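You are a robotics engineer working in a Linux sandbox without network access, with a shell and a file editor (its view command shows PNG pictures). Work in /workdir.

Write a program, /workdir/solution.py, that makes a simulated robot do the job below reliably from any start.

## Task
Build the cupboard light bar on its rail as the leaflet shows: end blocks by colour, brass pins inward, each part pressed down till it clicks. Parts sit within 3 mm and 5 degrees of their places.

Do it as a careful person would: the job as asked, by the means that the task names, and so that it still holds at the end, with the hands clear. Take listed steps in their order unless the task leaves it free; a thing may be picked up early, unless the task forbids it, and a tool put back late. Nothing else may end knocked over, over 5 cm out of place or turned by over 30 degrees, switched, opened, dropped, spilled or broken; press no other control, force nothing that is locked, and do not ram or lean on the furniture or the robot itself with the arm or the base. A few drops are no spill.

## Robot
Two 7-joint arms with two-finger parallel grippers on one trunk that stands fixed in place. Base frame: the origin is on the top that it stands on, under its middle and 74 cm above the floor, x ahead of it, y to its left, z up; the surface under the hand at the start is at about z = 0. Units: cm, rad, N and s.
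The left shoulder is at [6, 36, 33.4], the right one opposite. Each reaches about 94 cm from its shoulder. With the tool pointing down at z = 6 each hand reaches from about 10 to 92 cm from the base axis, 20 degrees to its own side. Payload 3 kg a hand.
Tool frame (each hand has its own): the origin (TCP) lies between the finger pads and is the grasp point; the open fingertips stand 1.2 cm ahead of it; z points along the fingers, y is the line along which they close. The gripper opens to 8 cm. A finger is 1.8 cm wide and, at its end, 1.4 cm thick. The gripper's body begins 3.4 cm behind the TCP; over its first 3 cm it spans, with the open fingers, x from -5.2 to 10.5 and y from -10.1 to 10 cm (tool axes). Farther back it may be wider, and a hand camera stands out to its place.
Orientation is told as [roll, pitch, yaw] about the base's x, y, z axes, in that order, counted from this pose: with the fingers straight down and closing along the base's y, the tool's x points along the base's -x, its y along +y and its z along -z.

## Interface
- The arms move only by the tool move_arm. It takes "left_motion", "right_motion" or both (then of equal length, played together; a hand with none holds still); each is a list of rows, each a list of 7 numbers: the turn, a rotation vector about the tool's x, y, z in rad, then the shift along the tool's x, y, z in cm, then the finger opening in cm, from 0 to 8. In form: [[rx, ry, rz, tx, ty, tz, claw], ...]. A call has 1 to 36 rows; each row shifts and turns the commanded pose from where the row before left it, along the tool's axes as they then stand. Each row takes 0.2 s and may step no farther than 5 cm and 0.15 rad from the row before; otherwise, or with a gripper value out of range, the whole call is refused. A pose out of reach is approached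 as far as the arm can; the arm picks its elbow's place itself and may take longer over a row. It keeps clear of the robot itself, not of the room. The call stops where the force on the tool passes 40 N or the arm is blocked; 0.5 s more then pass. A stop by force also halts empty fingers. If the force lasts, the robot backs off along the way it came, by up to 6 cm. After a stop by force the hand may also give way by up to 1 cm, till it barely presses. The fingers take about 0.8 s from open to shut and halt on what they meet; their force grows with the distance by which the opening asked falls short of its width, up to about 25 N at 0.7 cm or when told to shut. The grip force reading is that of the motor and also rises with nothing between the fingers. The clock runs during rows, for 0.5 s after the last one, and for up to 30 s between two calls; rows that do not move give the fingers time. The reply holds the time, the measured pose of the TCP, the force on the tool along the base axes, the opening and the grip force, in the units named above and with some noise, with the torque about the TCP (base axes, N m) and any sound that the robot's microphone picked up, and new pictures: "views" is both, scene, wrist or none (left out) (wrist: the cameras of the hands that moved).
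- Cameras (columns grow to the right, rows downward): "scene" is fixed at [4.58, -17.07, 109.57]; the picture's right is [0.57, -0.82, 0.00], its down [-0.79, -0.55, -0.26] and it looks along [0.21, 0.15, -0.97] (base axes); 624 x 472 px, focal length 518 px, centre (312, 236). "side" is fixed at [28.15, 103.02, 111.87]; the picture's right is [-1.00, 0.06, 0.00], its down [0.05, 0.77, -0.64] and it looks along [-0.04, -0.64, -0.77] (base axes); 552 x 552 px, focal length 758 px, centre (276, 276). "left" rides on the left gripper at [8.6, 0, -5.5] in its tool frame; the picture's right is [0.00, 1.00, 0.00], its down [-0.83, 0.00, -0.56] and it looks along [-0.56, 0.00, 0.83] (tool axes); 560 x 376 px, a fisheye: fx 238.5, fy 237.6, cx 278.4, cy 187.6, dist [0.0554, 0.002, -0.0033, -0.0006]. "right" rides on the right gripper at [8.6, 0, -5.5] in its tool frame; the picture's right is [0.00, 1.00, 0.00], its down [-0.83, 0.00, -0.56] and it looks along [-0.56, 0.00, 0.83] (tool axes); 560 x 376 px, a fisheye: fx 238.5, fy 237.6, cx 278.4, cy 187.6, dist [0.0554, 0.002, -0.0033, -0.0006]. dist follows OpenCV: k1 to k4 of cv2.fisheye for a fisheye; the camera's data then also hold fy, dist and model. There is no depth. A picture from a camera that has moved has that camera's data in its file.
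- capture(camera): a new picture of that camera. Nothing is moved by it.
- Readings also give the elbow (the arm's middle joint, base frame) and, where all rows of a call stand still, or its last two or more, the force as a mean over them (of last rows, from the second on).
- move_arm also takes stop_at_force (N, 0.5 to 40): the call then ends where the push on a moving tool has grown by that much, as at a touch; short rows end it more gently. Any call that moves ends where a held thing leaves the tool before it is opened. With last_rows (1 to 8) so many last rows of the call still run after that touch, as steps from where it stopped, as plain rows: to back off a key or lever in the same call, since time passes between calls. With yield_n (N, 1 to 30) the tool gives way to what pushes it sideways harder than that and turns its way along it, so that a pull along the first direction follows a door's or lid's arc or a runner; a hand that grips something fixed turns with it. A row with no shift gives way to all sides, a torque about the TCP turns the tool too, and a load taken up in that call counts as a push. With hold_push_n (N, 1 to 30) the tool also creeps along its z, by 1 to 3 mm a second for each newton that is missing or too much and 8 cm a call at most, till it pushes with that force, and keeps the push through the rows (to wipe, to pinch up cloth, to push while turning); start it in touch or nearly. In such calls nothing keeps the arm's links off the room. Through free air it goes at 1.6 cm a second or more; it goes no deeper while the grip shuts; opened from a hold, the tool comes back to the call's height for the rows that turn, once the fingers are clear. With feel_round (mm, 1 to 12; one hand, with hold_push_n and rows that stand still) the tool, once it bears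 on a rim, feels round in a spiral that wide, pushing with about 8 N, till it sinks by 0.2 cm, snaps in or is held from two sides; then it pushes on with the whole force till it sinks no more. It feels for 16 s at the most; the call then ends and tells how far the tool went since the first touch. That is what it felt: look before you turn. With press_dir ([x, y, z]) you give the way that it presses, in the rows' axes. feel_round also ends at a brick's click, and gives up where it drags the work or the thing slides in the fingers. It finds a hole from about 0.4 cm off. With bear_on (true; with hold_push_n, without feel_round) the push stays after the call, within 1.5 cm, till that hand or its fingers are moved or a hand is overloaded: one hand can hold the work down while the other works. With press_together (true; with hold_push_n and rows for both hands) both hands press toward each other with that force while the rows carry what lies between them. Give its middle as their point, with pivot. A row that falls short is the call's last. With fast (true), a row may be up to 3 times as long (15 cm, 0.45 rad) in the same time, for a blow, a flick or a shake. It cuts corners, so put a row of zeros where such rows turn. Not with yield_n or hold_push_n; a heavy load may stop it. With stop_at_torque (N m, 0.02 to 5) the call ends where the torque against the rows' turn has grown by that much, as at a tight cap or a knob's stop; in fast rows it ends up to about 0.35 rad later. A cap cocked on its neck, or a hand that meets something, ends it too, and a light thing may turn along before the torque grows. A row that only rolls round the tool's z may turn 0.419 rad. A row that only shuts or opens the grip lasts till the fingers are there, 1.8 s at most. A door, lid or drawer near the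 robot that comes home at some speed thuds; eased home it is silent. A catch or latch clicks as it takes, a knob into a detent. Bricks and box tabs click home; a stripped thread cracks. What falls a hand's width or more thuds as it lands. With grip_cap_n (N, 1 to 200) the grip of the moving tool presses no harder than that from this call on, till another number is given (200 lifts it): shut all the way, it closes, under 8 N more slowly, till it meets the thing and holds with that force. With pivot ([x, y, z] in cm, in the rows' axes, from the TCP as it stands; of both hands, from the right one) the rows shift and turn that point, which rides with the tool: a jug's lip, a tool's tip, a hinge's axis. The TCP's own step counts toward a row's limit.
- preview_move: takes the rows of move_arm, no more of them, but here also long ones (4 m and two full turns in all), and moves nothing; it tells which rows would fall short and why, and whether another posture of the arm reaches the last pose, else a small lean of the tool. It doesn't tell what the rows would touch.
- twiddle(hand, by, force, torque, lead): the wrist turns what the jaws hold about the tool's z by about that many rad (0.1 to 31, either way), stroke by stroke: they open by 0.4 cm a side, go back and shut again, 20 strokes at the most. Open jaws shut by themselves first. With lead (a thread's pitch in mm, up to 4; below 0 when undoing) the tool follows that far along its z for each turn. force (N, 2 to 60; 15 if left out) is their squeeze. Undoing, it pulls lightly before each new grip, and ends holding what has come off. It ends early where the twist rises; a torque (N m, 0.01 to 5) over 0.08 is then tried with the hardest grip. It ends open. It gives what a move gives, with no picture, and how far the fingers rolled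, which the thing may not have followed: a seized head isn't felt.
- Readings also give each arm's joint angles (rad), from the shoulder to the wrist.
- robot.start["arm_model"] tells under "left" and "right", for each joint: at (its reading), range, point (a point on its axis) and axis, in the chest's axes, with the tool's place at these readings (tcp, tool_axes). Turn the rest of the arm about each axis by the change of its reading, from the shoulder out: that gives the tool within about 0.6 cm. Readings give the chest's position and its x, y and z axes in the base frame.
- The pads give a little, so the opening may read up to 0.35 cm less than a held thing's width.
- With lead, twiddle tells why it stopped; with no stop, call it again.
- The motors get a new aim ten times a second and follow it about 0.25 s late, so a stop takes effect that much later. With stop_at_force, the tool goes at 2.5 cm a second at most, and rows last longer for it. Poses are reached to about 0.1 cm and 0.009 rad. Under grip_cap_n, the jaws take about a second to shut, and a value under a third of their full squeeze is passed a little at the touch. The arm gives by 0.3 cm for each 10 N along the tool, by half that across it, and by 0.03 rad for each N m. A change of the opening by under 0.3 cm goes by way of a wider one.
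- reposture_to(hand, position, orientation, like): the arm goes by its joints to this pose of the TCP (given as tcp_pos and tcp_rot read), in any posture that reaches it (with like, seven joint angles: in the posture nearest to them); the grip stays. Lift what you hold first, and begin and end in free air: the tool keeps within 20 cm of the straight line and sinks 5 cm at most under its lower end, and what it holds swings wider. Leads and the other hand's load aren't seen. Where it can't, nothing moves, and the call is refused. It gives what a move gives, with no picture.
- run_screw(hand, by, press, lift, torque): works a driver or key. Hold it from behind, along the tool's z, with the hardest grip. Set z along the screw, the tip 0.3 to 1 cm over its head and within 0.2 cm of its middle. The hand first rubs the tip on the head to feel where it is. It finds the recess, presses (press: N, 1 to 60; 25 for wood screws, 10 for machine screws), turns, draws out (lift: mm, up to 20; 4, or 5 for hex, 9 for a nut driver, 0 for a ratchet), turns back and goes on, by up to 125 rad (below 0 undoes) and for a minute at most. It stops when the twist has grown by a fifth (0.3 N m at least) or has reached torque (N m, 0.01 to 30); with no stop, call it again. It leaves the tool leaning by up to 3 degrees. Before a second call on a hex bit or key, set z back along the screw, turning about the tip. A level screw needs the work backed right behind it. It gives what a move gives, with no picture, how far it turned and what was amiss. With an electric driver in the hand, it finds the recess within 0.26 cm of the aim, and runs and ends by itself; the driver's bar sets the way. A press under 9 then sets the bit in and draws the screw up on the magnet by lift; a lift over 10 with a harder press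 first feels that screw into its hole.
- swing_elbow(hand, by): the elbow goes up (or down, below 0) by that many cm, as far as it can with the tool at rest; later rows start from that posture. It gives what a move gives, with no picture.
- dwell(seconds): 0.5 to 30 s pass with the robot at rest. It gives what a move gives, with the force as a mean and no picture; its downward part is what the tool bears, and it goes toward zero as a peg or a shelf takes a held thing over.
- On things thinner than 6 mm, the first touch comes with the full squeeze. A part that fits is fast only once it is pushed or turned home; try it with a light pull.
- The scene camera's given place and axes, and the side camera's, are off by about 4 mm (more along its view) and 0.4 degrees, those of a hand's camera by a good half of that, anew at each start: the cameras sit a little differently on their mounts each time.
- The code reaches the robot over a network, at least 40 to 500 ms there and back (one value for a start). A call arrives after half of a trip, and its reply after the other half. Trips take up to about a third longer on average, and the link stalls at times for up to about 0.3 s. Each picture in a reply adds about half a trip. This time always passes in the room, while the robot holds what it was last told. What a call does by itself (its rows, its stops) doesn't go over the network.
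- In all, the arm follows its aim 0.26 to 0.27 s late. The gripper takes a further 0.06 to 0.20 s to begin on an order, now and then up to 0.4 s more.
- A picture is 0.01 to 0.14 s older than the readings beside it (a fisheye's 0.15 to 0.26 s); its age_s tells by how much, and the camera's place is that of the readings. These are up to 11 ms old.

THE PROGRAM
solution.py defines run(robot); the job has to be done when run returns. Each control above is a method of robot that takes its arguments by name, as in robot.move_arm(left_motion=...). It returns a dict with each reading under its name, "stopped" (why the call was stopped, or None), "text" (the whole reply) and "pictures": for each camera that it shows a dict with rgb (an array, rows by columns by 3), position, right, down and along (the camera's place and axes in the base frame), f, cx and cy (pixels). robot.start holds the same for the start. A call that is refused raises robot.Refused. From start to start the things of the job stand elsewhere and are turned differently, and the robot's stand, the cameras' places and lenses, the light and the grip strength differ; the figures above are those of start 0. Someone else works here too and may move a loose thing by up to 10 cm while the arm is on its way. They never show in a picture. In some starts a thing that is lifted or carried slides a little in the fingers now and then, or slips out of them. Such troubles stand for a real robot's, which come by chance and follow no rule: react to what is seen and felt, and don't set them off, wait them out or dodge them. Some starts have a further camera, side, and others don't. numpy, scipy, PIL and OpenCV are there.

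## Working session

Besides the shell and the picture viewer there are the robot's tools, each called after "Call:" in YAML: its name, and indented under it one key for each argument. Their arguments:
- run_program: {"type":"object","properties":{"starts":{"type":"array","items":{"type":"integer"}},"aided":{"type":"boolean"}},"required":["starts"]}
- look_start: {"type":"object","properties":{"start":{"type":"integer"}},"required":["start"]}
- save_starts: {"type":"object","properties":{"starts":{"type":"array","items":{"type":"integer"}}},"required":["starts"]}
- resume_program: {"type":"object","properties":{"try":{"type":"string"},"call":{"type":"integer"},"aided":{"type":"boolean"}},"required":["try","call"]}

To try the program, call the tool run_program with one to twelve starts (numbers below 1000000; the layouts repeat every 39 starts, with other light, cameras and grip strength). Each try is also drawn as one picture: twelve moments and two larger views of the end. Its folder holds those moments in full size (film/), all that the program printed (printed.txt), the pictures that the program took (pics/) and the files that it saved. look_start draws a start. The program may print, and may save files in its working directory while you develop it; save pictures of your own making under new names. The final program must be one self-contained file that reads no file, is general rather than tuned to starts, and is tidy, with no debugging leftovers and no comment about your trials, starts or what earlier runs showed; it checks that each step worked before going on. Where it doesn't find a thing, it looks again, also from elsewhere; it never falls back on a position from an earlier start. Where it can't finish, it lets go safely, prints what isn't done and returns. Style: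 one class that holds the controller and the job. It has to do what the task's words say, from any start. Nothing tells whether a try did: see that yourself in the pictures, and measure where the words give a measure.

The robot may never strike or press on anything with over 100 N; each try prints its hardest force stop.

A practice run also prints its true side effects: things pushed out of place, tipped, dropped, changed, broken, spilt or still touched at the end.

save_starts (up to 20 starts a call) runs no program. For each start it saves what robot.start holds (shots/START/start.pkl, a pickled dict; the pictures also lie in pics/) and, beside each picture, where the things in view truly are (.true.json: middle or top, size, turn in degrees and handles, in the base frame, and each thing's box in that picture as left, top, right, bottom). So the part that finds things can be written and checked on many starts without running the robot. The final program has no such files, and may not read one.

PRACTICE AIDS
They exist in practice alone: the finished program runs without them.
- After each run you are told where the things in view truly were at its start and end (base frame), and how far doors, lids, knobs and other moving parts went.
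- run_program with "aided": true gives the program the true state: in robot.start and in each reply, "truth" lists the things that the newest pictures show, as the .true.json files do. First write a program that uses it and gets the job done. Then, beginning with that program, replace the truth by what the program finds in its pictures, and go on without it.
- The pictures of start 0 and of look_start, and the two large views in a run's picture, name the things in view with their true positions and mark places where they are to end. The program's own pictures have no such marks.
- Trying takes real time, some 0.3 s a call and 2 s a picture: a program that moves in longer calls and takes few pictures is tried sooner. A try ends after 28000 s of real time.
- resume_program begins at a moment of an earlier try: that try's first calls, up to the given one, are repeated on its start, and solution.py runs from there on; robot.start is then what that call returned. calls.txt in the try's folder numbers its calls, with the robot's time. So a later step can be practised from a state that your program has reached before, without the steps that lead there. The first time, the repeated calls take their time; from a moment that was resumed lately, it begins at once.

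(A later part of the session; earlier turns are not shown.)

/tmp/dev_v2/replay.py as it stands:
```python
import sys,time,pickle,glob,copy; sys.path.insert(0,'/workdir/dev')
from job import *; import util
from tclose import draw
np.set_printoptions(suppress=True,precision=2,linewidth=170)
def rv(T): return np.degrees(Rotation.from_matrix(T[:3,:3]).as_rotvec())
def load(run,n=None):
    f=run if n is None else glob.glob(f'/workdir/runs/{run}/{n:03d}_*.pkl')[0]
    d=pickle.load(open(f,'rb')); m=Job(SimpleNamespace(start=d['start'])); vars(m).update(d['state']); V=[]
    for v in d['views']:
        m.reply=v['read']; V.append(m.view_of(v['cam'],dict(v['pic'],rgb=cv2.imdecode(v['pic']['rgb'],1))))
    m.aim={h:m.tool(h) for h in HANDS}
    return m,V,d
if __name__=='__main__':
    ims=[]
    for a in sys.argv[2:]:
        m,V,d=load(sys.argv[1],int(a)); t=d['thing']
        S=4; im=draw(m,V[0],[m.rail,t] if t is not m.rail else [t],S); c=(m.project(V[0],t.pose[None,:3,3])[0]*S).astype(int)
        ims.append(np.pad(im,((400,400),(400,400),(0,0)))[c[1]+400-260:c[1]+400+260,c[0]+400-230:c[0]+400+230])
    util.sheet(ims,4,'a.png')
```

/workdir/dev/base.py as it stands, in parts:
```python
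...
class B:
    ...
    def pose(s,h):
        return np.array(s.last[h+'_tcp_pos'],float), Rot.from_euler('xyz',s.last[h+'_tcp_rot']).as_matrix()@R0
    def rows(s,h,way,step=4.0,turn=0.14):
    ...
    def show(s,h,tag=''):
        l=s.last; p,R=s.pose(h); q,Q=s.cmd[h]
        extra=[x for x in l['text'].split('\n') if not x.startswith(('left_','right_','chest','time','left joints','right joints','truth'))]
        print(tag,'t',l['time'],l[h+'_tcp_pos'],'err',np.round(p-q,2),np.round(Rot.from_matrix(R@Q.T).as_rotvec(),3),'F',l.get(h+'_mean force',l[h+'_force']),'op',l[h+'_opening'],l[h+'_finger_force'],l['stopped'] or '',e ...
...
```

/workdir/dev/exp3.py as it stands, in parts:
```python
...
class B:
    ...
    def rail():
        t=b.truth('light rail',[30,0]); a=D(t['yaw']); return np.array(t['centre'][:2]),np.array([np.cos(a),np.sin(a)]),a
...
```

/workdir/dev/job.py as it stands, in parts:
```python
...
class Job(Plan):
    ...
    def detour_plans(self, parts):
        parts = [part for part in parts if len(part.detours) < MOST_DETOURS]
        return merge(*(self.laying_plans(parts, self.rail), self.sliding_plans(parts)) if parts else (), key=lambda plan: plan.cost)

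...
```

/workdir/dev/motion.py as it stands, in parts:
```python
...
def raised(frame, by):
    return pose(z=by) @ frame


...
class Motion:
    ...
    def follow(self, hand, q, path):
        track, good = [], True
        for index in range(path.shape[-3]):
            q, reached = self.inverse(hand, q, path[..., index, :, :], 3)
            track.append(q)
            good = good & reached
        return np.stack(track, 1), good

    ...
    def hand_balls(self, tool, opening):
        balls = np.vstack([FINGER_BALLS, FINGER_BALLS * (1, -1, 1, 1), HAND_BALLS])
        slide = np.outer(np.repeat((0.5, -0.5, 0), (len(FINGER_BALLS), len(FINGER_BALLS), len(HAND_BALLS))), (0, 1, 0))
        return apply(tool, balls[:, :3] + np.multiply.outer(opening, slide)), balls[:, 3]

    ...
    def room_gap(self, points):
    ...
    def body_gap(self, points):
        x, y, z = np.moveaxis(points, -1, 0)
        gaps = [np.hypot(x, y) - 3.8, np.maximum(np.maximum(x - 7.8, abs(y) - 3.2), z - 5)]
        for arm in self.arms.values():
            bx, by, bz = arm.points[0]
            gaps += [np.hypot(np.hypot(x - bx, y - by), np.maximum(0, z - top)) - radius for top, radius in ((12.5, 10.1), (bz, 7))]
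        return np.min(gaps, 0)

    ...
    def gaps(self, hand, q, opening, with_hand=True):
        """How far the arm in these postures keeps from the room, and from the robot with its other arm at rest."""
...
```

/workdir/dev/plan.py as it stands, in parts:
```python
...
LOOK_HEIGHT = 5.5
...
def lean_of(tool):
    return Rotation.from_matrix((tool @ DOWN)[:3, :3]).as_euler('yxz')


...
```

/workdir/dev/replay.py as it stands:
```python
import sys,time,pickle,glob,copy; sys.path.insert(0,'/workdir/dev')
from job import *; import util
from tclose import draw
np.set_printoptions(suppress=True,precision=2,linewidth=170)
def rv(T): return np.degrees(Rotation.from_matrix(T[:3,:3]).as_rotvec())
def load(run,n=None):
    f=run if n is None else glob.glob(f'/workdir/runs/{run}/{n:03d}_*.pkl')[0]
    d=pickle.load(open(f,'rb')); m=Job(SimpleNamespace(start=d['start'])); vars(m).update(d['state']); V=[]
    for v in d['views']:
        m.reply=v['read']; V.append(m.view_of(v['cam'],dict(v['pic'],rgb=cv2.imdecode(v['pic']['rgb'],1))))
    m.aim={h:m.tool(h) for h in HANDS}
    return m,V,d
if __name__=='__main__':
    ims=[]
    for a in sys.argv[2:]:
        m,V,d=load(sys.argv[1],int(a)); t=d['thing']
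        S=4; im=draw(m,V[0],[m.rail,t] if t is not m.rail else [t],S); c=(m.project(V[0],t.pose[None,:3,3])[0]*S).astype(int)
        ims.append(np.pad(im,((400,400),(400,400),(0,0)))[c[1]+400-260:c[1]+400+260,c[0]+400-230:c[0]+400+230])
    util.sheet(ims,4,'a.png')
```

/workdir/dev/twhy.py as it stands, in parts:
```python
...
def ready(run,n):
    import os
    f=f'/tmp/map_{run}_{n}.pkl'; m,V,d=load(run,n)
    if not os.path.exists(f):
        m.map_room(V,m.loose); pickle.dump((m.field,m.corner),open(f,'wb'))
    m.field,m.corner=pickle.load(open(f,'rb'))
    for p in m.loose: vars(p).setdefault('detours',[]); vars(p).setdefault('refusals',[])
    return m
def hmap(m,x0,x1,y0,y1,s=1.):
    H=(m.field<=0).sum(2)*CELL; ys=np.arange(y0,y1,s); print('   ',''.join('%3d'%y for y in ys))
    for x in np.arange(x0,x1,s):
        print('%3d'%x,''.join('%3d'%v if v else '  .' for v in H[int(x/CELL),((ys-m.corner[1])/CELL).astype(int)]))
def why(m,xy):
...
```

```bash
cd /workdir/dev; cat tplan.py | head -20; cat hard.py | head -30; cat > t1.py <<'E'
from twhy import *
m=ready('041_start31',36); p=why(m,np.array([16.8,30.4])); hmap(m,3,50,10,60,1.5)
print([(q.kind,q.pose[:2,3].round(1)) for q in m.loose], m.rail.pose[:2,3])
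t=time.time()
for x in islice(m.detour_plans([p]),60):
    top=raised(x.pick,LOOK_HEIGHT); c,r=m.hand_balls(top,0); g=m.body_gap(c)-r; c2,r2=m.hand_balls(x.pick,0); g2=m.body_gap(c2)-r2
    print(x.hand,'%.1f'%x.cost,lean_of(x.pick),x.posture,(x.drop-x.pick)[:2,3],'top',g.argmin(),g.min().round(2),'pick',g2.argmin(),g2.min().round(2),[a.round(1) for a in m.gaps(x.hand,x.posture[None],0,False)])
E
time python t1.py
```

```text
"""Plans whole jobs on saved surveys, without the robot."""
import os,pickle,sys,time,glob
from replay import *
def prepared(n):
    fs=sorted(glob.glob(f'/workdir/runs/*_start{n}/001_survey.pkl'))
    fs=[f for f in fs if int(f.split('/')[3][:3])<15]
    f=f'/tmp/prep{n}.pkl'
    if fs:
        d=pickle.load(open(fs[-1],'rb')); m=Job(SimpleNamespace(start=d['start']))
        if not os.path.exists(f) or os.path.getmtime(f)<os.path.getmtime(fs[-1]):
            m,V,d=load(fs[-1]); m.map_room(V,m.loose)
            pickle.dump({k:getattr(m,k) for k in('rail','loose','wall','field','corner')},open(f,'wb'))
    else:
        d=util.survey(n); m=Job(SimpleNamespace(start=d['start']))
    vars(m).update(pickle.load(open(f,'rb'))); m.reply=d['views'][0]['read']; m.aim={h:m.tool(h) for h in HANDS}
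    for p in m.loose: vars(p).update(refusals=[],detours=[],doubts=0)
    return m
def show(p,t0):
    g=np.linalg.inv(p.thing.pose)@p.pick@DOWN
    print('  ',('MOUNT','LAY','SLIDE')[p.purpose],p.thing.kind,p.thing.pose[:2,3].round(0),'->',(p.drop@p.held)[:2,3].round(0),'' if lies_flat(p.thing) else 'up %s -> %s'%(p.thing.pose[2,:3],(p.drop@p.held)[2,:3]),p.hand,'cost %.1f'%p.cost,'grip',g[:3,3].round(1),lean_of(p.pick)[:2].round(2),lean_of(p.drop)[:2].round(2),'q',p.posture.round(1),'%.1fs'%(time.time()-t0))
import util,numpy as np
rows=[]
for n in range(39):
    try: T=util.truth(n)
    except Exception as e: print(n,e); continue
    rail=[t for t in T if t['name']=='light rail'][0]
    out=[]
    for t in T:
        x,y,z=t['centre']
        if t['name'] in('lamp module','power block','sensor block','link piece','opal cover'):
            d=min(np.hypot(x-6,y-36),np.hypot(x-6,y+36))
            if d<19 or x>54 or np.hypot(x,y)<15: out.append('%s(%.0f,%.0f,%d° d%.0f)'%(t['name'][:4],x,y,t['yaw'],d))
    print(n,'rail',np.round(rail['centre'][:2]),len(T),' '.join(out))
link [16.87 30.41] 81.0 wall 75.0
   pinch 540 room ok 376 body ok 19 best body 0.8 both 19 best min 0.8 stance ok 0 
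   poke 856 room ok 856 body ok 856 best body 1.9 both 856 best min 1.9 stance ok 856 | left ik 5950 room 5945 body 4551 best 14.5 | right ik 5803 room 5694 body 3655 best 12.2 
   SLIDE link [17. 30.] -> [18. 17.]  right cost 35.2 grip [-0.6 -0.1  2.9] [-0.55  0.  ] [-0.55  0.  ] q [ 0.7  0.8  0.7  2.  -0.4  0.1 -0.6] 6.0s
   SLIDE link [17. 30.] -> [18. 17.]  right cost 35.2 grip [-0.6 -0.1  2.9] [-0.55  0.  ] [-0.55  0.  ] q [ 0.7  0.8  0.7  2.  -0.4  0.1 -0.6] 6.0s
   SLIDE link [17. 30.] -> [18. 19.]  right cost 35.2 grip [-0.6 -0.1  2.9] [-0.55  0.  ] [-0.55  0.  ] q [ 0.7  0.8  0.7  2.  -0.4  0.1 -0.6] 6.1s
     10 11 13 14 16 17 19 20 22 23 25 26 28 29 31 32 34 35 37 38 40 41 43 44 46 47 49 50 52 53 55 56 58 59
  3   .  .  .  .  .  .  .  .  .  .  .  .  .  .  .  .  .  .  .  .  .  .  .  .  .  .  .  .  .  .  .  .  .  .
  4   .  .  .  .  .  .  .  .  .  .  .  .  .  .  .  .  .  .  .  .  .  .  .  .  .  .  .  .  .  .  .  .  0  0
  6   .  .  .  .  .  .  .  .  .  .  .  .  .  .  .  .  .  .  .  .  .  .  .  .  .  .  .  1  .  .  .  2  2  1
  7   .  .  .  .  .  .  .  .  .  .  .  .  .  .  .  .  .  .  .  .  .  .  .  .  .  .  .  3  0  .  .  3  3  3
  9   .  .  .  .  .  .  .  .  .  .  .  .  .  .  .  .  .  .  .  .  .  .  .  .  .  .  .  4  .  .  .  4  3  4
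 10   .  .  .  .  .  .  .  .  .  .  .  .  .  .  .  .  .  .  .  .  .  .  .  .  .  .  5  5  .  .  .  .  .  .
 12   .  .  .  .  .  .  .  .  .  .  .  .  .  .  .  .  .  .  .  .  .  .  .  .  .  .  5  2  .  .  .  .  1  .
 13   .  .  .  .  .  .  .  .  .  .  .  .  .  .  .  .  .  .  .  .  .  .  .  .  .  .  .  .  .  .  .  4  4  4
 15   .  .  .  .  .  .  .  .  .  .  .  .  .  .  .  .  .  .  .  .  .  .  .  .  .  .  .  .  .  .  .  6  6  7
 16   .  .  .  .  .  .  .  .  .  .  .  .  .  .  .  .  .  .  .  .  .  .  .  .  .  .  .  .  .  .  .  8  9  9
 18   .  .  .  .  .  .  .  .  .  .  .  .  .  .  .  .  .  .  .  .  .  . 12  3  0  .  2  1  .  .  . 10 10 11
 19   .  .  .  .  .  .  .  .  .  .  .  .  .  .  .  .  .  .  .  .  .  4 10  2  .  .  .  .  2  1  . 11 11 11
 21   .  .  .  .  .  .  .  .  .  .  .  .  .  .  .  .  .  .  .  .  .  .  .  .  .  .  .  .  .  .  . 12 12 13
 22   .  .  .  .  .  .  .  .  .  .  .  .  .  .  .  .  .  .  .  .  .  .  .  .  .  .  .  .  .  .  . 13 13 12
 24   .  .  .  .  .  .  .  .  .  .  .  .  .  .  .  .  .  .  .  .  .  .  6  7 12 10  8  8  7  .  .  7  7  6
 25   .  .  .  .  .  .  .  .  .  .  .  .  .  .  .  .  .  .  .  .  .  . 10 20 14 12  9  9  8  4  .  .  .  .
 27   .  .  .  .  .  .  .  .  .  .  .  .  .  .  .  .  .  .  .  .  .  . 13 21 16 13 10 11  8  4  1  .  .  .
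 28   .  .  .  .  .  .  .  .  .  .  .  .  .  .  .  .  .  .  .  .  .  .  9  9 10 10  9  9  8  3  1  .  .  .
 30   .  .  .  .  .  .  .  .  .  .  .  .  .  .  .  .  .  .  .  .  .  .  .  2  3  4  4  4  0  .  .  .  .  .
 31   .  .  .  .  .  .  .  .  .  .  .  .  .  .  .  .  .  .  .  .  .  .  .  .  .  .  .  .  .  .  .  .  .  .
 33   .  .  .  .  .  .  .  .  .  .  .  .  .  .  .  .  .  .  .  .  .  .  .  .  .  .  .  .  .  .  .  .  .  .
 34   .  .  .  .  .  .  .  .  .  .  .  .  .  .  .  .  .  .  .  .  .  .  .  .  .  .  .  .  .  .  .  .  .  .
 36   .  .  .  .  .  .  .  .  .  .  .  .  .  .  .  .  .  .  .  .  .  .  .  .  .  .  1  1  1  1  1  1  1  1
 37   .  .  .  .  .  .  .  .  .  .  .  .  .  .  .  .  .  .  .  .  .  .  .  .  .  .  4  4  4  4  4  4  4  4
 39   .  .  .  .  .  .  .  .  .  .  .  .  .  .  .  .  .  .  .  .  .  .  .  .  .  .  7  7  7  7  7  7  7  7
 40   .  .  .  .  .  .  .  .  .  .  .  .  .  .  .  .  .  .  .  .  .  .  .  .  .  . 10 10 10 10 10 10 10 10
 42   .  .  .  .  .  .  .  .  .  .  .  .  .  .  .  .  .  .  .  .  .  .  .  .  .  . 13 13 13 13 13 13 13 13
 43   .  .  .  .  .  .  .  .  .  .  .  .  .  .  .  .  .  .  .  .  .  .  .  .  .  . 16 16 16 16 16 16 16 16
 45   .  .  .  .  .  .  .  .  .  .  .  .  .  .  .  .  .  .  .  .  .  .  .  .  .  . 19 19 19 19 19 19 19 19
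 46   .  .  .  .  .  .  .  .  .  .  .  .  .  .  .  .  .  .  .  .  .  .  .  .  .  . 14 22 22 22 22 22 22 23
 48   .  .  .  .  .  .  .  .  .  .  .  .  .  .  .  .  .  .  .  .  .  .  .  .  .  . 13 16 25 25 26 29 29 29
 49   .  .  .  .  .  .  .  .  .  .  .  .  .  .  .  .  .  .  .  .  .  .  .  .  .  . 11 14 17 28 29 29 29 29
[('cover', array([43.6, 30.3])), ('cover', array([36.1, 20.7])), ('cover', array([36.2, -6.1])), ('link', array([16.9, 30.4])), ('cover', array([43.4, -9.3]))] [27.96  6.07]
right 35.2 [-0.55  0.    2.04] [ 0.66  0.83  0.68  2.01 -0.4   0.1  -0.57] [  1. -13.] top 24 0.69 pick 24 0.44 [array([16.7]), array([5.2])]
right 35.2 [-0.55  0.    2.04] [ 0.66  0.83  0.68  2.01 -0.4   0.1  -0.57] [  1. -13.] top 24 0.69 pick 24 0.44 [array([16.7]), array([5.2])]
right 35.2 [-0.55  0.    2.04] [ 0.66  0.83  0.68  2.01 -0.4   0.1  -0.57] [  1. -11.] top 24 0.69 pick 24 0.44 [array([16.7]), array([5.2])]
right 35.2 [-0.55  0.    2.04] [ 0.66  0.83  0.68  2.01 -0.4   0.1  -0.57] [  1. -11.] top 24 0.69 pick 24 0.44 [array([16.7]), array([5.2])]
right 35.3 [-0.55  0.    2.04] [ 0.66  0.83  0.68  2.01 -0.4   0.1  -0.57] [  0. -12.] top 24 0.69 pick 24 0.44 [array([16.7]), array([5.2])]
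right 35.3 [-0.55  0.    2.04] [ 0.66  0.83  0.68  2.01 -0.4   0.1  -0.57] [  0. -12.] top 24 0.69 pick 24 0.44 [array([16.7]), array([5.2])]
right 35.4 [-0.55  0.    2.04] [ 0.66  0.83  0.68  2.01 -0.4   0.1  -0.57] [  0. -14.] top 24 0.69 pick 24 0.44 [array([16.7]), array([5.2])]
right 35.4 [-0.55  0.    2.04] [ 0.66  0.83  0.68  2.01 -0.4   0.1  -0.57] [  0. -14.] top 24 0.69 pick 24 0.44 [array([16.7]), array([5.2])]
right 35.4 [-0.55  0.    2.04] [ 0.66  0.83  0.68  2.01 -0.4   0.1  -0.57] [  0. -10.] top 24 0.69 pick 24 0.44 [array([16.7]), array([5.2])]
right 35.4 [-0.55  0.    2.04] [ 0.66  0.83  0.68  2.01 -0.4   0.1  -0.57] [  0. -10.] top 24 0.69 pick 24 0.44 [array([16.7]), array([5.2])]
right 35.5 [-0.55  0.    2.04] [ 0.67  0.83  0.68  2.01 -0.41  0.1  -0.56] [  1. -13.] top 24 0.48 pick 24 0.22 [array([16.7]), array([5.1])]
right 35.5 [-0.55  0.    2.04] [ 0.67  0.83  0.68  2.01 -0.41  0.1  -0.56] [  1. -13.] top 24 0.48 pick 24 0.22 [array([16.7]), array([5.1])]
right 35.5 [-0.55  0.    2.04] [ 0.66  0.83  0.68  2.01 -0.4   0.1  -0.57] [ -1. -11.] top 24 0.69 pick 24 0.44 [array([16.7]), array([5.2])]
right 35.5 [-0.55  0.    2.04] [ 0.66  0.83  0.68  2.01 -0.4   0.1  -0.57] [ -1. -11.] top 24 0.69 pick 24 0.44 [array([16.7]), array([5.2])]
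right 35.5 [-0.55  0.    2.04] [ 0.67  0.83  0.68  2.01 -0.41  0.1  -0.56] [  1. -11.] top 24 0.48 pick 24 0.22 [array([16.7]), array([5.1])]
right 35.5 [-0.55  0.    2.04] [ 0.67  0.83  0.68  2.01 -0.41  0.1  -0.56] [  1. -11.] top 24 0.48 pick 24 0.22 [array([16.7]), array([5.1])]
right 35.6 [-0.55  0.    2.04] [ 0.67  0.83  0.68  2.01 -0.41  0.1  -0.56] [ -0. -12.] top 24 0.48 pick 24 0.22 [array([16.7]), array([5.1])]
right 35.6 [-0.55  0.    2.04] [ 0.67  0.83  0.68  2.01 -0.41  0.1  -0.56] [ -0. -12.] top 24 0.48 pick 24 0.22 [array([16.7]), array([5.1])]
right 35.6 [-0.55  0.    2.04] [ 0.67  0.84  0.68  1.98 -0.4   0.11 -0.57] [  1. -13.] top 21 0.37 pick 24 0.22 [array([16.7]), array([5.1])]
right 35.6 [-0.55  0.    2.04] [ 0.67  0.84  0.68  1.98 -0.4   0.11 -0.57] [  1. -13.] top 21 0.37 pick 24 0.22 [array([16.7]), array([5.1])]
right 35.7 [-0.55  0.    2.04] [ 0.67  0.84  0.68  1.98 -0.4   0.11 -0.57] [  1. -11.] top 21 0.37 pick 24 0.22 [array([16.7]), array([5.1])]
right 35.7 [-0.55  0.    2.04] [ 0.67  0.84  0.68  1.98 -0.4   0.11 -0.57] [  1. -11.] top 21 0.37 pick 24 0.22 [array([16.7]), array([5.1])]
right 35.7 [-0.55  0.    2.15] [ 0.61  0.86  0.74  1.99 -0.35  0.16 -0.74] [ -0. -12.] top 24 0.67 pick 24 0.42 [array([17.2]), array([5.5])]
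right 35.7 [-0.55  0.    2.15] [ 0.61  0.86  0.74  1.99 -0.35  0.16 -0.74] [ -0. -12.] top 24 0.67 pick 24 0.42 [array([17.2]), array([5.5])]
right 35.7 [-0.55  0.    2.04] [ 0.67  0.83  0.68  2.01 -0.41  0.1  -0.56] [ -0. -14.] top 24 0.48 pick 24 0.22 [array([16.7]), array([5.1])]
right 35.7 [-0.55  0.    2.04] [ 0.67  0.83  0.68  2.01 -0.41  0.1  -0.56] [ -0. -14.] top 24 0.48 pick 24 0.22 [array([16.7]), array([5.1])]
right 35.7 [-0.55  0.    2.04] [ 0.67  0.84  0.68  1.98 -0.4   0.11 -0.57] [  0. -12.] top 21 0.37 pick 24 0.22 [array([16.7]), array([5.1])]
right 35.7 [-0.55  0.    2.04] [ 0.67  0.84  0.68  1.98 -0.4   0.11 -0.57] [  0. -12.] top 21 0.37 pick 24 0.22 [array([16.7]), array([5.1])]
right 35.8 [-0.55  0.    2.04] [ 0.67  0.83  0.68  2.01 -0.41  0.1  -0.56] [ -0. -10.] top 24 0.48 pick 24 0.22 [array([16.7]), array([5.1])]
right 35.8 [-0.55  0.    2.04] [ 0.67  0.83  0.68  2.01 -0.41  0.1  -0.56] [ -0. -10.] top 24 0.48 pick 24 0.22 [array([16.7]), array([5.1])]
right 35.8 [-0.55  0.    2.15] [ 0.61  0.86  0.74  1.99 -0.35  0.16 -0.74] [ -0. -14.] top 24 0.67 pick 24 0.42 [array([17.2]), array([5.5])]
right 35.8 [-0.55  0.    2.15] [ 0.61  0.86  0.74  1.99 -0.35  0.16 -0.74] [ -0. -14.] top 24 0.67 pick 24 0.42 [array([17.2]), array([5.5])]
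right 35.8 [-0.55  0.    2.04] [ 0.67  0.83  0.68  2.01 -0.41  0.1  -0.56] [ -1. -11.] top 24 0.48 pick 24 0.22 [array([16.7]), array([5.1])]
right 35.8 [-0.55  0.    2.04] [ 0.67  0.83  0.68  2.01 -0.41  0.1  -0.56] [ -1. -11.] top 24 0.48 pick 24 0.22 [array([16.7]), array([5.1])]
right 35.8 [-0.55  0.    2.15] [ 0.61  0.86  0.74  1.99 -0.35  0.16 -0.74] [ -0. -10.] top 24 0.67 pick 24 0.42 [array([17.2]), array([5.5])]
right 35.8 [-0.55  0.    2.15] [ 0.61  0.86  0.74  1.99 -0.35  0.16 -0.74] [ -0. -10.] top 24 0.67 pick 24 0.42 [array([17.2]), array([5.5])]
right 35.9 [-0.55  0.    2.04] [ 0.67  0.84  0.68  1.98 -0.4   0.11 -0.57] [  0. -14.] top 21 0.37 pick 24 0.22 [array([16.7]), array([5.1])]
right 35.9 [-0.55  0.    2.04] [ 0.67  0.84  0.68  1.98 -0.4   0.11 -0.57] [  0. -14.] top 21 0.37 pick 24 0.22 [array([16.7]), array([5.1])]
right 35.9 [-0.55  0.    2.04] [ 0.67  0.84  0.68  1.98 -0.4   0.11 -0.57] [  0. -10.] top 21 0.37 pick 24 0.22 [array([16.7]), array([5.1])]
right 35.9 [-0.55  0.    2.04] [ 0.67  0.84  0.68  1.98 -0.4   0.11 -0.57] [  0. -10.] top 21 0.37 pick 24 0.22 [array([16.7]), array([5.1])]
right 35.9 [-0.55  0.    2.15] [ 0.61  0.86  0.74  1.99 -0.35  0.16 -0.74] [ -1. -13.] top 24 0.67 pick 24 0.42 [array([17.2]), array([5.5])]
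right 35.9 [-0.55  0.    2.15] [ 0.61  0.86  0.74  1.99 -0.35  0.16 -0.74] [ -1. -13.] top 24 0.67 pick 24 0.42 [array([17.2]), array([5.5])]
right 35.9 [-0.55  0.    2.15] [ 0.61  0.86  0.74  1.99 -0.35  0.16 -0.74] [ -1. -11.] top 24 0.67 pick 24 0.42 [array([17.2]), array([5.5])]
right 35.9 [-0.55  0.    2.15] [ 0.61  0.86  0.74  1.99 -0.35  0.16 -0.74] [ -1. -11.] top 24 0.67 pick 24 0.42 [array([17.2]), array([5.5])]
right 36.0 [-0.55  0.    2.04] [ 0.67  0.84  0.68  1.98 -0.4   0.11 -0.57] [ -1. -11.] top 21 0.37 pick 24 0.22 [array([16.7]), array([5.1])]
right 36.0 [-0.55  0.    2.04] [ 0.67  0.84  0.68  1.98 -0.4   0.11 -0.57] [ -1. -11.] top 21 0.37 pick 24 0.22 [array([16.7]), array([5.1])]
right 36.0 [-0.55  0.    2.15] [ 0.61  0.86  0.74  1.99 -0.35  0.16 -0.74] [ -2. -12.] top 24 0.67 pick 24 0.42 [array([17.2]), array([5.5])]
right 36.0 [-0.55  0.    2.15] [ 0.61  0.86  0.74  1.99 -0.35  0.16 -0.74] [ -2. -12.] top 24 0.67 pick 24 0.42 [array([17.2]), array([5.5])]
right 36.0 [-0.55  0.    2.15] [ 0.62  0.85  0.74  1.99 -0.35  0.16 -0.74] [  0. -12.] top 24 0.46 pick 24 0.2 [array([17.1]), array([5.4])]
right 36.0 [-0.55  0.    2.15] [ 0.62  0.85  0.74  1.99 -0.35  0.16 -0.74] [  0. -12.] top 24 0.46 pick 24 0.2 [array([17.1]), array([5.4])]
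right 36.2 [-0.55  0.    2.15] [ 0.62  0.85  0.74  1.99 -0.35  0.16 -0.74] [  0. -14.] top 24 0.46 pick 24 0.2 [array([17.1]), array([5.4])]
right 36.2 [-0.55  0.    2.15] [ 0.62  0.85  0.74  1.99 -0.35  0.16 -0.74] [  0. -14.] top 24 0.46 pick 24 0.2 [array([17.1]), array([5.4])]
right 36.2 [-0.55  0.    2.15] [ 0.62  0.85  0.74  1.99 -0.35  0.16 -0.74] [  0. -10.] top 24 0.46 pick 24 0.2 [array([17.1]), array([5.4])]
right 36.2 [-0.55  0.    2.15] [ 0.62  0.85  0.74  1.99 -0.35  0.16 -0.74] [  0. -10.] top 24 0.46 pick 24 0.2 [array([17.1]), array([5.4])]
right 36.3 [-0.55  0.    2.15] [ 0.62  0.85  0.74  1.99 -0.35  0.16 -0.74] [ -1. -13.] top 24 0.46 pick 24 0.2 [array([17.1]), array([5.4])]
right 36.3 [-0.55  0.    2.15] [ 0.62  0.85  0.74  1.99 -0.35  0.16 -0.74] [ -1. -13.] top 24 0.46 pick 24 0.2 [array([17.1]), array([5.4])]
right 36.3 [-0.68  0.    2.04] [ 0.58  0.91  0.75  2.02 -0.41 -0.02 -0.64] [  0. -12.] top 0 0.58 pick 0 0.58 [array([14.6]), array([6.6])]
right 36.3 [-0.68  0.    2.04] [ 0.58  0.91  0.75  2.02 -0.41 -0.02 -0.64] [  0. -12.] top 0 0.58 pick 0 0.58 [array([14.6]), array([6.6])]
right 36.3 [-0.55  0.    2.15] [ 0.62  0.87  0.74  1.97 -0.35  0.18 -0.74] [ -0. -12.] top 24 0.45 pick 24 0.19 [array([17.2]), array([5.4])]
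right 36.3 [-0.55  0.    2.15] [ 0.62  0.87  0.74  1.97 -0.35  0.18 -0.74] [ -0. -12.] top 24 0.45 pick 24 0.19 [array([17.2]), array([5.4])]
real	0m18.449s
user	0m19.390s
sys	0m0.288s
```

```bash
cd /workdir/dev; cat > t1.py <<'E'
from twhy import *
m=ready('042_start35',20); p=[p for p in m.loose if p.kind=='power block'][0]; hmap(m,9,62,48,92,1.5)
print([(q.kind,q.pose[:2,3].round(1)) for q in m.loose], m.rail.pose[:2,3])
t=time.time()
x=next(m.detour_plans([p])); show(x,t)
tr,ok=m.follow(x.hand,x.posture[None],np.array([x.pick,*x.route]))
for T,q in list(zip(x.route,tr[0,1:]))[12:]:
    c,r=m.hand_balls(T,x.opening); g=m.room_gap(c)-r; z=c[:,2]-r
    print(T[:3,3],lean_of(T),'room',g.argmin(),g.min().round(1),'z',z[8:].argmin()+8,z[8:].min().round(1),q,[a.round(1) for a in m.gaps(x.hand,q[None],0,False)])
print(len(m.rows.__func__(SimpleNamespace(aim={'left':x.route[14]},opening={'left':0}),'left',x.route[15:],4)))
E
time python t1.py; sed -n 515,530p ../runs/042_start35/calls.txt; grep -A3 "^1208 LAY" ../runs/042_start35/log.txt | cut -c1-250
```

```text
     48 49 51 52 54 55 57 58 60 61 63 64 66 67 69 70 72 73 75 76 78 79 81 82 84 85 87 88 90 91
  9   .  .  .  .  .  .  .  .  .  .  .  .  .  .  .  .  .  .  .  .  .  .  .  .  .  .  4  4  4  .
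 10   .  .  .  .  .  .  .  .  .  .  .  .  .  .  .  .  .  .  .  .  .  .  .  .  .  .  5  4  4  .
 12   .  .  .  .  .  .  .  .  .  .  .  .  .  .  .  .  .  .  .  .  .  .  .  .  .  .  .  .  .  .
 13   .  .  .  .  .  .  .  .  .  .  .  .  .  .  .  .  .  .  .  .  .  .  .  .  .  .  .  .  .  .
 15   .  .  .  .  .  .  .  .  .  .  .  .  .  .  .  .  .  .  .  .  .  .  .  .  .  .  .  .  .  .
 16   .  .  .  .  .  .  .  .  .  .  .  .  .  .  .  .  .  .  .  .  .  .  .  4  .  .  .  .  .  .
 18   .  .  .  .  .  .  .  .  .  .  .  .  .  .  .  .  .  .  .  .  .  .  5 12  4  .  .  0  .  .
 19   .  .  .  .  .  .  .  .  .  .  .  .  .  .  .  .  .  .  .  .  .  .  .  6  1  .  .  3  1  .
 21   .  .  .  .  .  .  .  .  .  .  .  .  .  .  .  .  .  .  .  .  .  .  .  .  .  .  .  .  .  .
 22   .  .  .  .  .  .  .  .  .  .  .  .  .  .  .  .  .  .  .  .  .  .  .  .  .  .  .  .  .  .
 24   .  .  .  .  .  .  .  .  .  .  .  .  .  .  .  .  .  .  .  .  .  .  .  7  8  9  8  8  8  7
 25   .  .  .  .  .  .  .  .  .  .  .  .  .  .  .  .  .  .  .  .  .  .  . 12 20  9 10 10 10  8
 27   .  .  .  .  .  .  .  .  .  .  .  .  .  .  .  .  .  .  .  .  .  .  . 10 20 10 11 11 11  9
 28   .  .  .  .  .  .  .  .  .  .  .  .  .  .  .  .  .  .  .  .  .  .  .  8  9  8  8  8  8  8
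 30   .  .  .  .  .  .  .  .  .  .  .  .  .  .  .  .  .  .  .  .  .  .  .  .  4  5  3  2  1  0
 31   .  .  .  .  .  .  .  .  .  .  .  .  .  .  .  .  .  .  .  .  .  .  .  .  .  .  .  .  .  .
 33   .  .  .  .  .  .  .  .  .  .  .  .  .  .  .  .  .  .  .  .  .  .  .  .  .  .  .  .  .  .
 34   .  .  .  .  .  .  .  .  .  .  .  .  .  .  .  .  .  .  .  .  .  .  .  .  .  .  .  .  .  .
 36   .  .  .  .  .  .  .  .  .  .  .  .  .  .  .  .  .  .  .  .  .  .  .  .  .  .  .  1  2  1
 37   .  .  .  .  .  .  .  .  .  .  .  .  .  .  .  .  .  .  .  .  .  .  .  .  .  .  .  5  5  5
 39   .  .  .  .  .  .  .  .  .  .  .  .  .  .  .  .  .  .  .  .  .  .  .  .  .  .  .  7  8  9
 40   .  .  .  .  .  .  .  .  .  .  .  .  .  .  .  .  .  .  .  .  .  .  .  .  .  .  . 11 12 12
 42   .  .  .  .  .  .  .  .  .  .  .  .  .  .  .  .  .  .  .  .  .  .  .  .  .  .  . 13 17 17
 43   .  .  .  .  .  .  .  .  .  .  .  .  .  .  .  .  .  .  .  .  .  .  .  .  .  .  . 18 20 20
 45   .  .  .  .  .  .  .  .  .  .  .  .  .  .  .  .  .  .  .  .  .  .  .  .  .  .  . 17 23 23
 46   .  .  .  .  .  .  .  .  .  .  .  .  .  .  .  .  .  .  .  .  .  .  .  .  .  .  . 16 23 29
 48   .  .  .  .  .  .  .  .  .  .  .  .  .  .  .  .  .  .  .  .  .  .  .  .  .  .  . 13 18 25
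 49   .  .  .  .  .  .  .  .  .  .  .  .  .  .  .  .  .  .  .  .  .  .  .  .  .  .  .  9 11 14
 51   .  .  .  .  .  .  .  0  0  0  0  1  1  .  .  .  .  .  .  .  .  .  .  .  .  .  .  5  6  7
 52   2  2  2  2  2  2  2  3  3  3  3  3  3  .  .  .  .  .  .  .  .  .  .  .  .  .  .  2  3  4
 54   4  4  4  5  5  5  5  5  5  5  5  6  6  .  .  .  .  .  .  .  .  .  .  .  .  .  .  0  1  1
 55   7  7  7  7  7  7  7  8  8  8  8  8  8  .  .  .  .  .  .  .  .  .  .  .  .  .  .  .  .  .
 57   9  9  9 10 10 10 10 10 10 10 10 10 11  .  .  .  .  .  .  .  .  .  .  .  .  .  .  .  .  .
 58  12 12 12 12 12 12 12 12 13 13 13 13 13  .  .  .  .  .  .  .  .  .  .  .  .  .  .  .  .  .
 60  14 14 14 14 15 15 15 15 15 15 15 15 16 16  .  .  .  .  .  .  .  .  .  .  .  .  .  .  .  .
 61  17 17 17 17 17 17 17 17 18 18 18 18 18 18  .  .  .  .  .  .  .  .  .  .  .  .  .  .  .  .
[('lamp', array([21.6, 44.2])), ('sensor block', array([37.5, 15.1])), ('link', array([31.4, 14.3])), ('cover', array([44.9, 33.9])), ('link', array([13.9, 50. ])), ('cover', array([15.2, 75.4])), ('cover', array([44.5, 53.3])), ('lamp', array([45. , 24.6])), ('lamp', array([51.6, 76.3])), ('link', array([46.9, 65.4])), ('cover', array([44.5, 41.7])), ('link', array([58.3, 15.1])), ('power block', array([13.2, 63.6])), ('lamp', array([24. , 64.5])), ('link', array([44.1, 72.9]))] [30.23 46.89]
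   LAY power block [13. 64.] -> [40. 65.] up [ 0.    1.   -0.01] -> [0.   0.27 0.96] left cost 19.0 grip [0.  2.  0.7] [0.93 0.  ] [-0.38  0.  ] q [-0.7  0.  -0.2  3.  -1.5  0.9 -0.2] 2.4s
[24.56 64.39  7.36] [ 0.35  0.   -0.42] room 23 8.4 z 24 9.5 [-0.77  0.09 -0.18  2.79 -0.79  0.46 -0.62] [array([19.9]), array([10.4])]
[25.45 64.46  7.29] [ 0.3   0.   -0.39] room 23 8.2 z 24 9.7 [-0.78  0.1  -0.17  2.79 -0.71  0.43 -0.66] [array([19.8]), array([11.1])]
[26.33 64.53  7.22] [ 0.25  0.   -0.36] room 23 8.0 z 24 9.8 [-0.79  0.1  -0.15  2.78 -0.63  0.39 -0.71] [array([19.8]), array([11.8])]
[27.22 64.59  7.14] [ 0.2   0.   -0.33] room 23 7.9 z 24 10.0 [-0.8   0.11 -0.13  2.78 -0.53  0.36 -0.76] [array([19.8]), array([12.7])]
[28.1  64.64  7.05] [ 0.15  0.   -0.31] room 23 7.8 z 24 10.1 [-0.82  0.12 -0.11  2.78 -0.43  0.32 -0.81] [array([19.8]), array([13.6])]
[28.99 64.69  6.95] [ 0.11  0.   -0.28] room 23 7.7 z 20 10.2 [-0.84  0.13 -0.07  2.78 -0.32  0.28 -0.88] [array([19.9]), array([14.4])]
[29.88 64.74  6.85] [ 0.06  0.   -0.25] room 23 7.7 z 20 10.1 [-0.87  0.15 -0.02  2.77 -0.2   0.25 -0.95] [array([20.1]), array([15.])]
[30.77 64.77  6.74] [ 0.01  0.   -0.22] room 23 7.7 z 8 10.0 [-0.91  0.16  0.04  2.77 -0.07  0.22 -1.03] [array([20.4]), array([15.7])]
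[31.67 64.8   6.63] [-0.04  0.   -0.19] room 23 7.7 z 8 9.9 [-0.97  0.18  0.13  2.77  0.07  0.18 -1.11] [array([20.7]), array([16.3])]
[32.56 64.83  6.51] [-0.09  0.   -0.17] room 23 7.7 z 22 9.7 [-1.05  0.19  0.22  2.76  0.21  0.15 -1.2 ] [array([21.]), array([16.4])]
[33.46 64.85  6.38] [-0.14  0.   -0.14] room 23 7.8 z 22 9.5 [-1.14  0.22  0.34  2.75  0.35  0.12 -1.29] [array([21.]), array([16.6])]
[34.37 64.87  6.25] [-0.19  0.   -0.11] room 23 7.9 z 22 9.3 [-1.24  0.25  0.46  2.73  0.47  0.08 -1.37] [array([20.8]), array([16.9])]
[35.28 64.88  6.11] [-0.23  0.   -0.08] room 23 8.1 z 26 8.8 [-1.35  0.29  0.59  2.72  0.57  0.04 -1.44] [array([20.5]), array([17.2])]
[36.19 64.89  5.97] [-0.28  0.   -0.06] room 23 8.3 z 26 8.2 [-1.46  0.34  0.72  2.7   0.65 -0.02 -1.5 ] [array([20.2]), array([17.4])]
[37.11 64.89  5.82] [-0.33  0.   -0.03] room 23 8.6 z 26 7.5 [-1.57  0.41  0.83  2.69  0.69 -0.08 -1.54] [array([19.8]), array([17.6])]
[38.03 64.89  5.67] [-0.38  0.   -0.  ] room 23 8.9 z 26 6.8 [-1.66  0.49  0.92  2.68  0.7  -0.15 -1.56] [array([18.7]), array([17.8])]
13
515 1224.5 s capture
516 1226.5 s move_arm
517 1227.7 s reposture_to
518 1229.8 s move_arm
519 1230.9 s reposture_to
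520 1232.6 s move_arm
521 1234.0 s move_arm
522 1237.8 s move_arm
523 1241.7 s move_arm
524 1243.6 s move_arm
525 1246.6 s move_arm
526 1248.1 s move_arm
527 1249.8 s move_arm
528 1251.5 s move_arm
529 1255.0 s reposture_to
530 1256.9 s reposture_to
1208 LAY power block [13.2 63.6] -> [39.8 64.9  0.4] up [ 0.    1.   -0.01] -> [0.   0.27 0.96] left cost 18.3 grip [0.  2.  0.7] [0.93 0.  ] [-0.38  0.  ] q [-0.7  0.  -0.2  3.  -1.5  0.9 -0.2]
  pre #21 sup 0.93 [0.03 0.15] 0.1
  1247 REPLY ['stops so far: 1, the hardest at 40 N', 'stopped in row 11 (left hand): the force on the tool passed its limit at 40 N (the readings are from after the stop); the commanded pose is now the measured one']
  1284 SWUNG left [-0.97  0.    0.03  2.    0.15  1.42 -2.47] -> [-1.06  0.05  0.03  1.95  0.18  1.44 -2.65] got [-0.91  0.05 -0.12  1.95  0.19  1.44 -2.66] gaps [np.float64(7.0), np.float64(26.2)] here (array([7.48]), array([26.83]))
real	0m4.970s
user	0m6.097s
sys	0m0.235s
```

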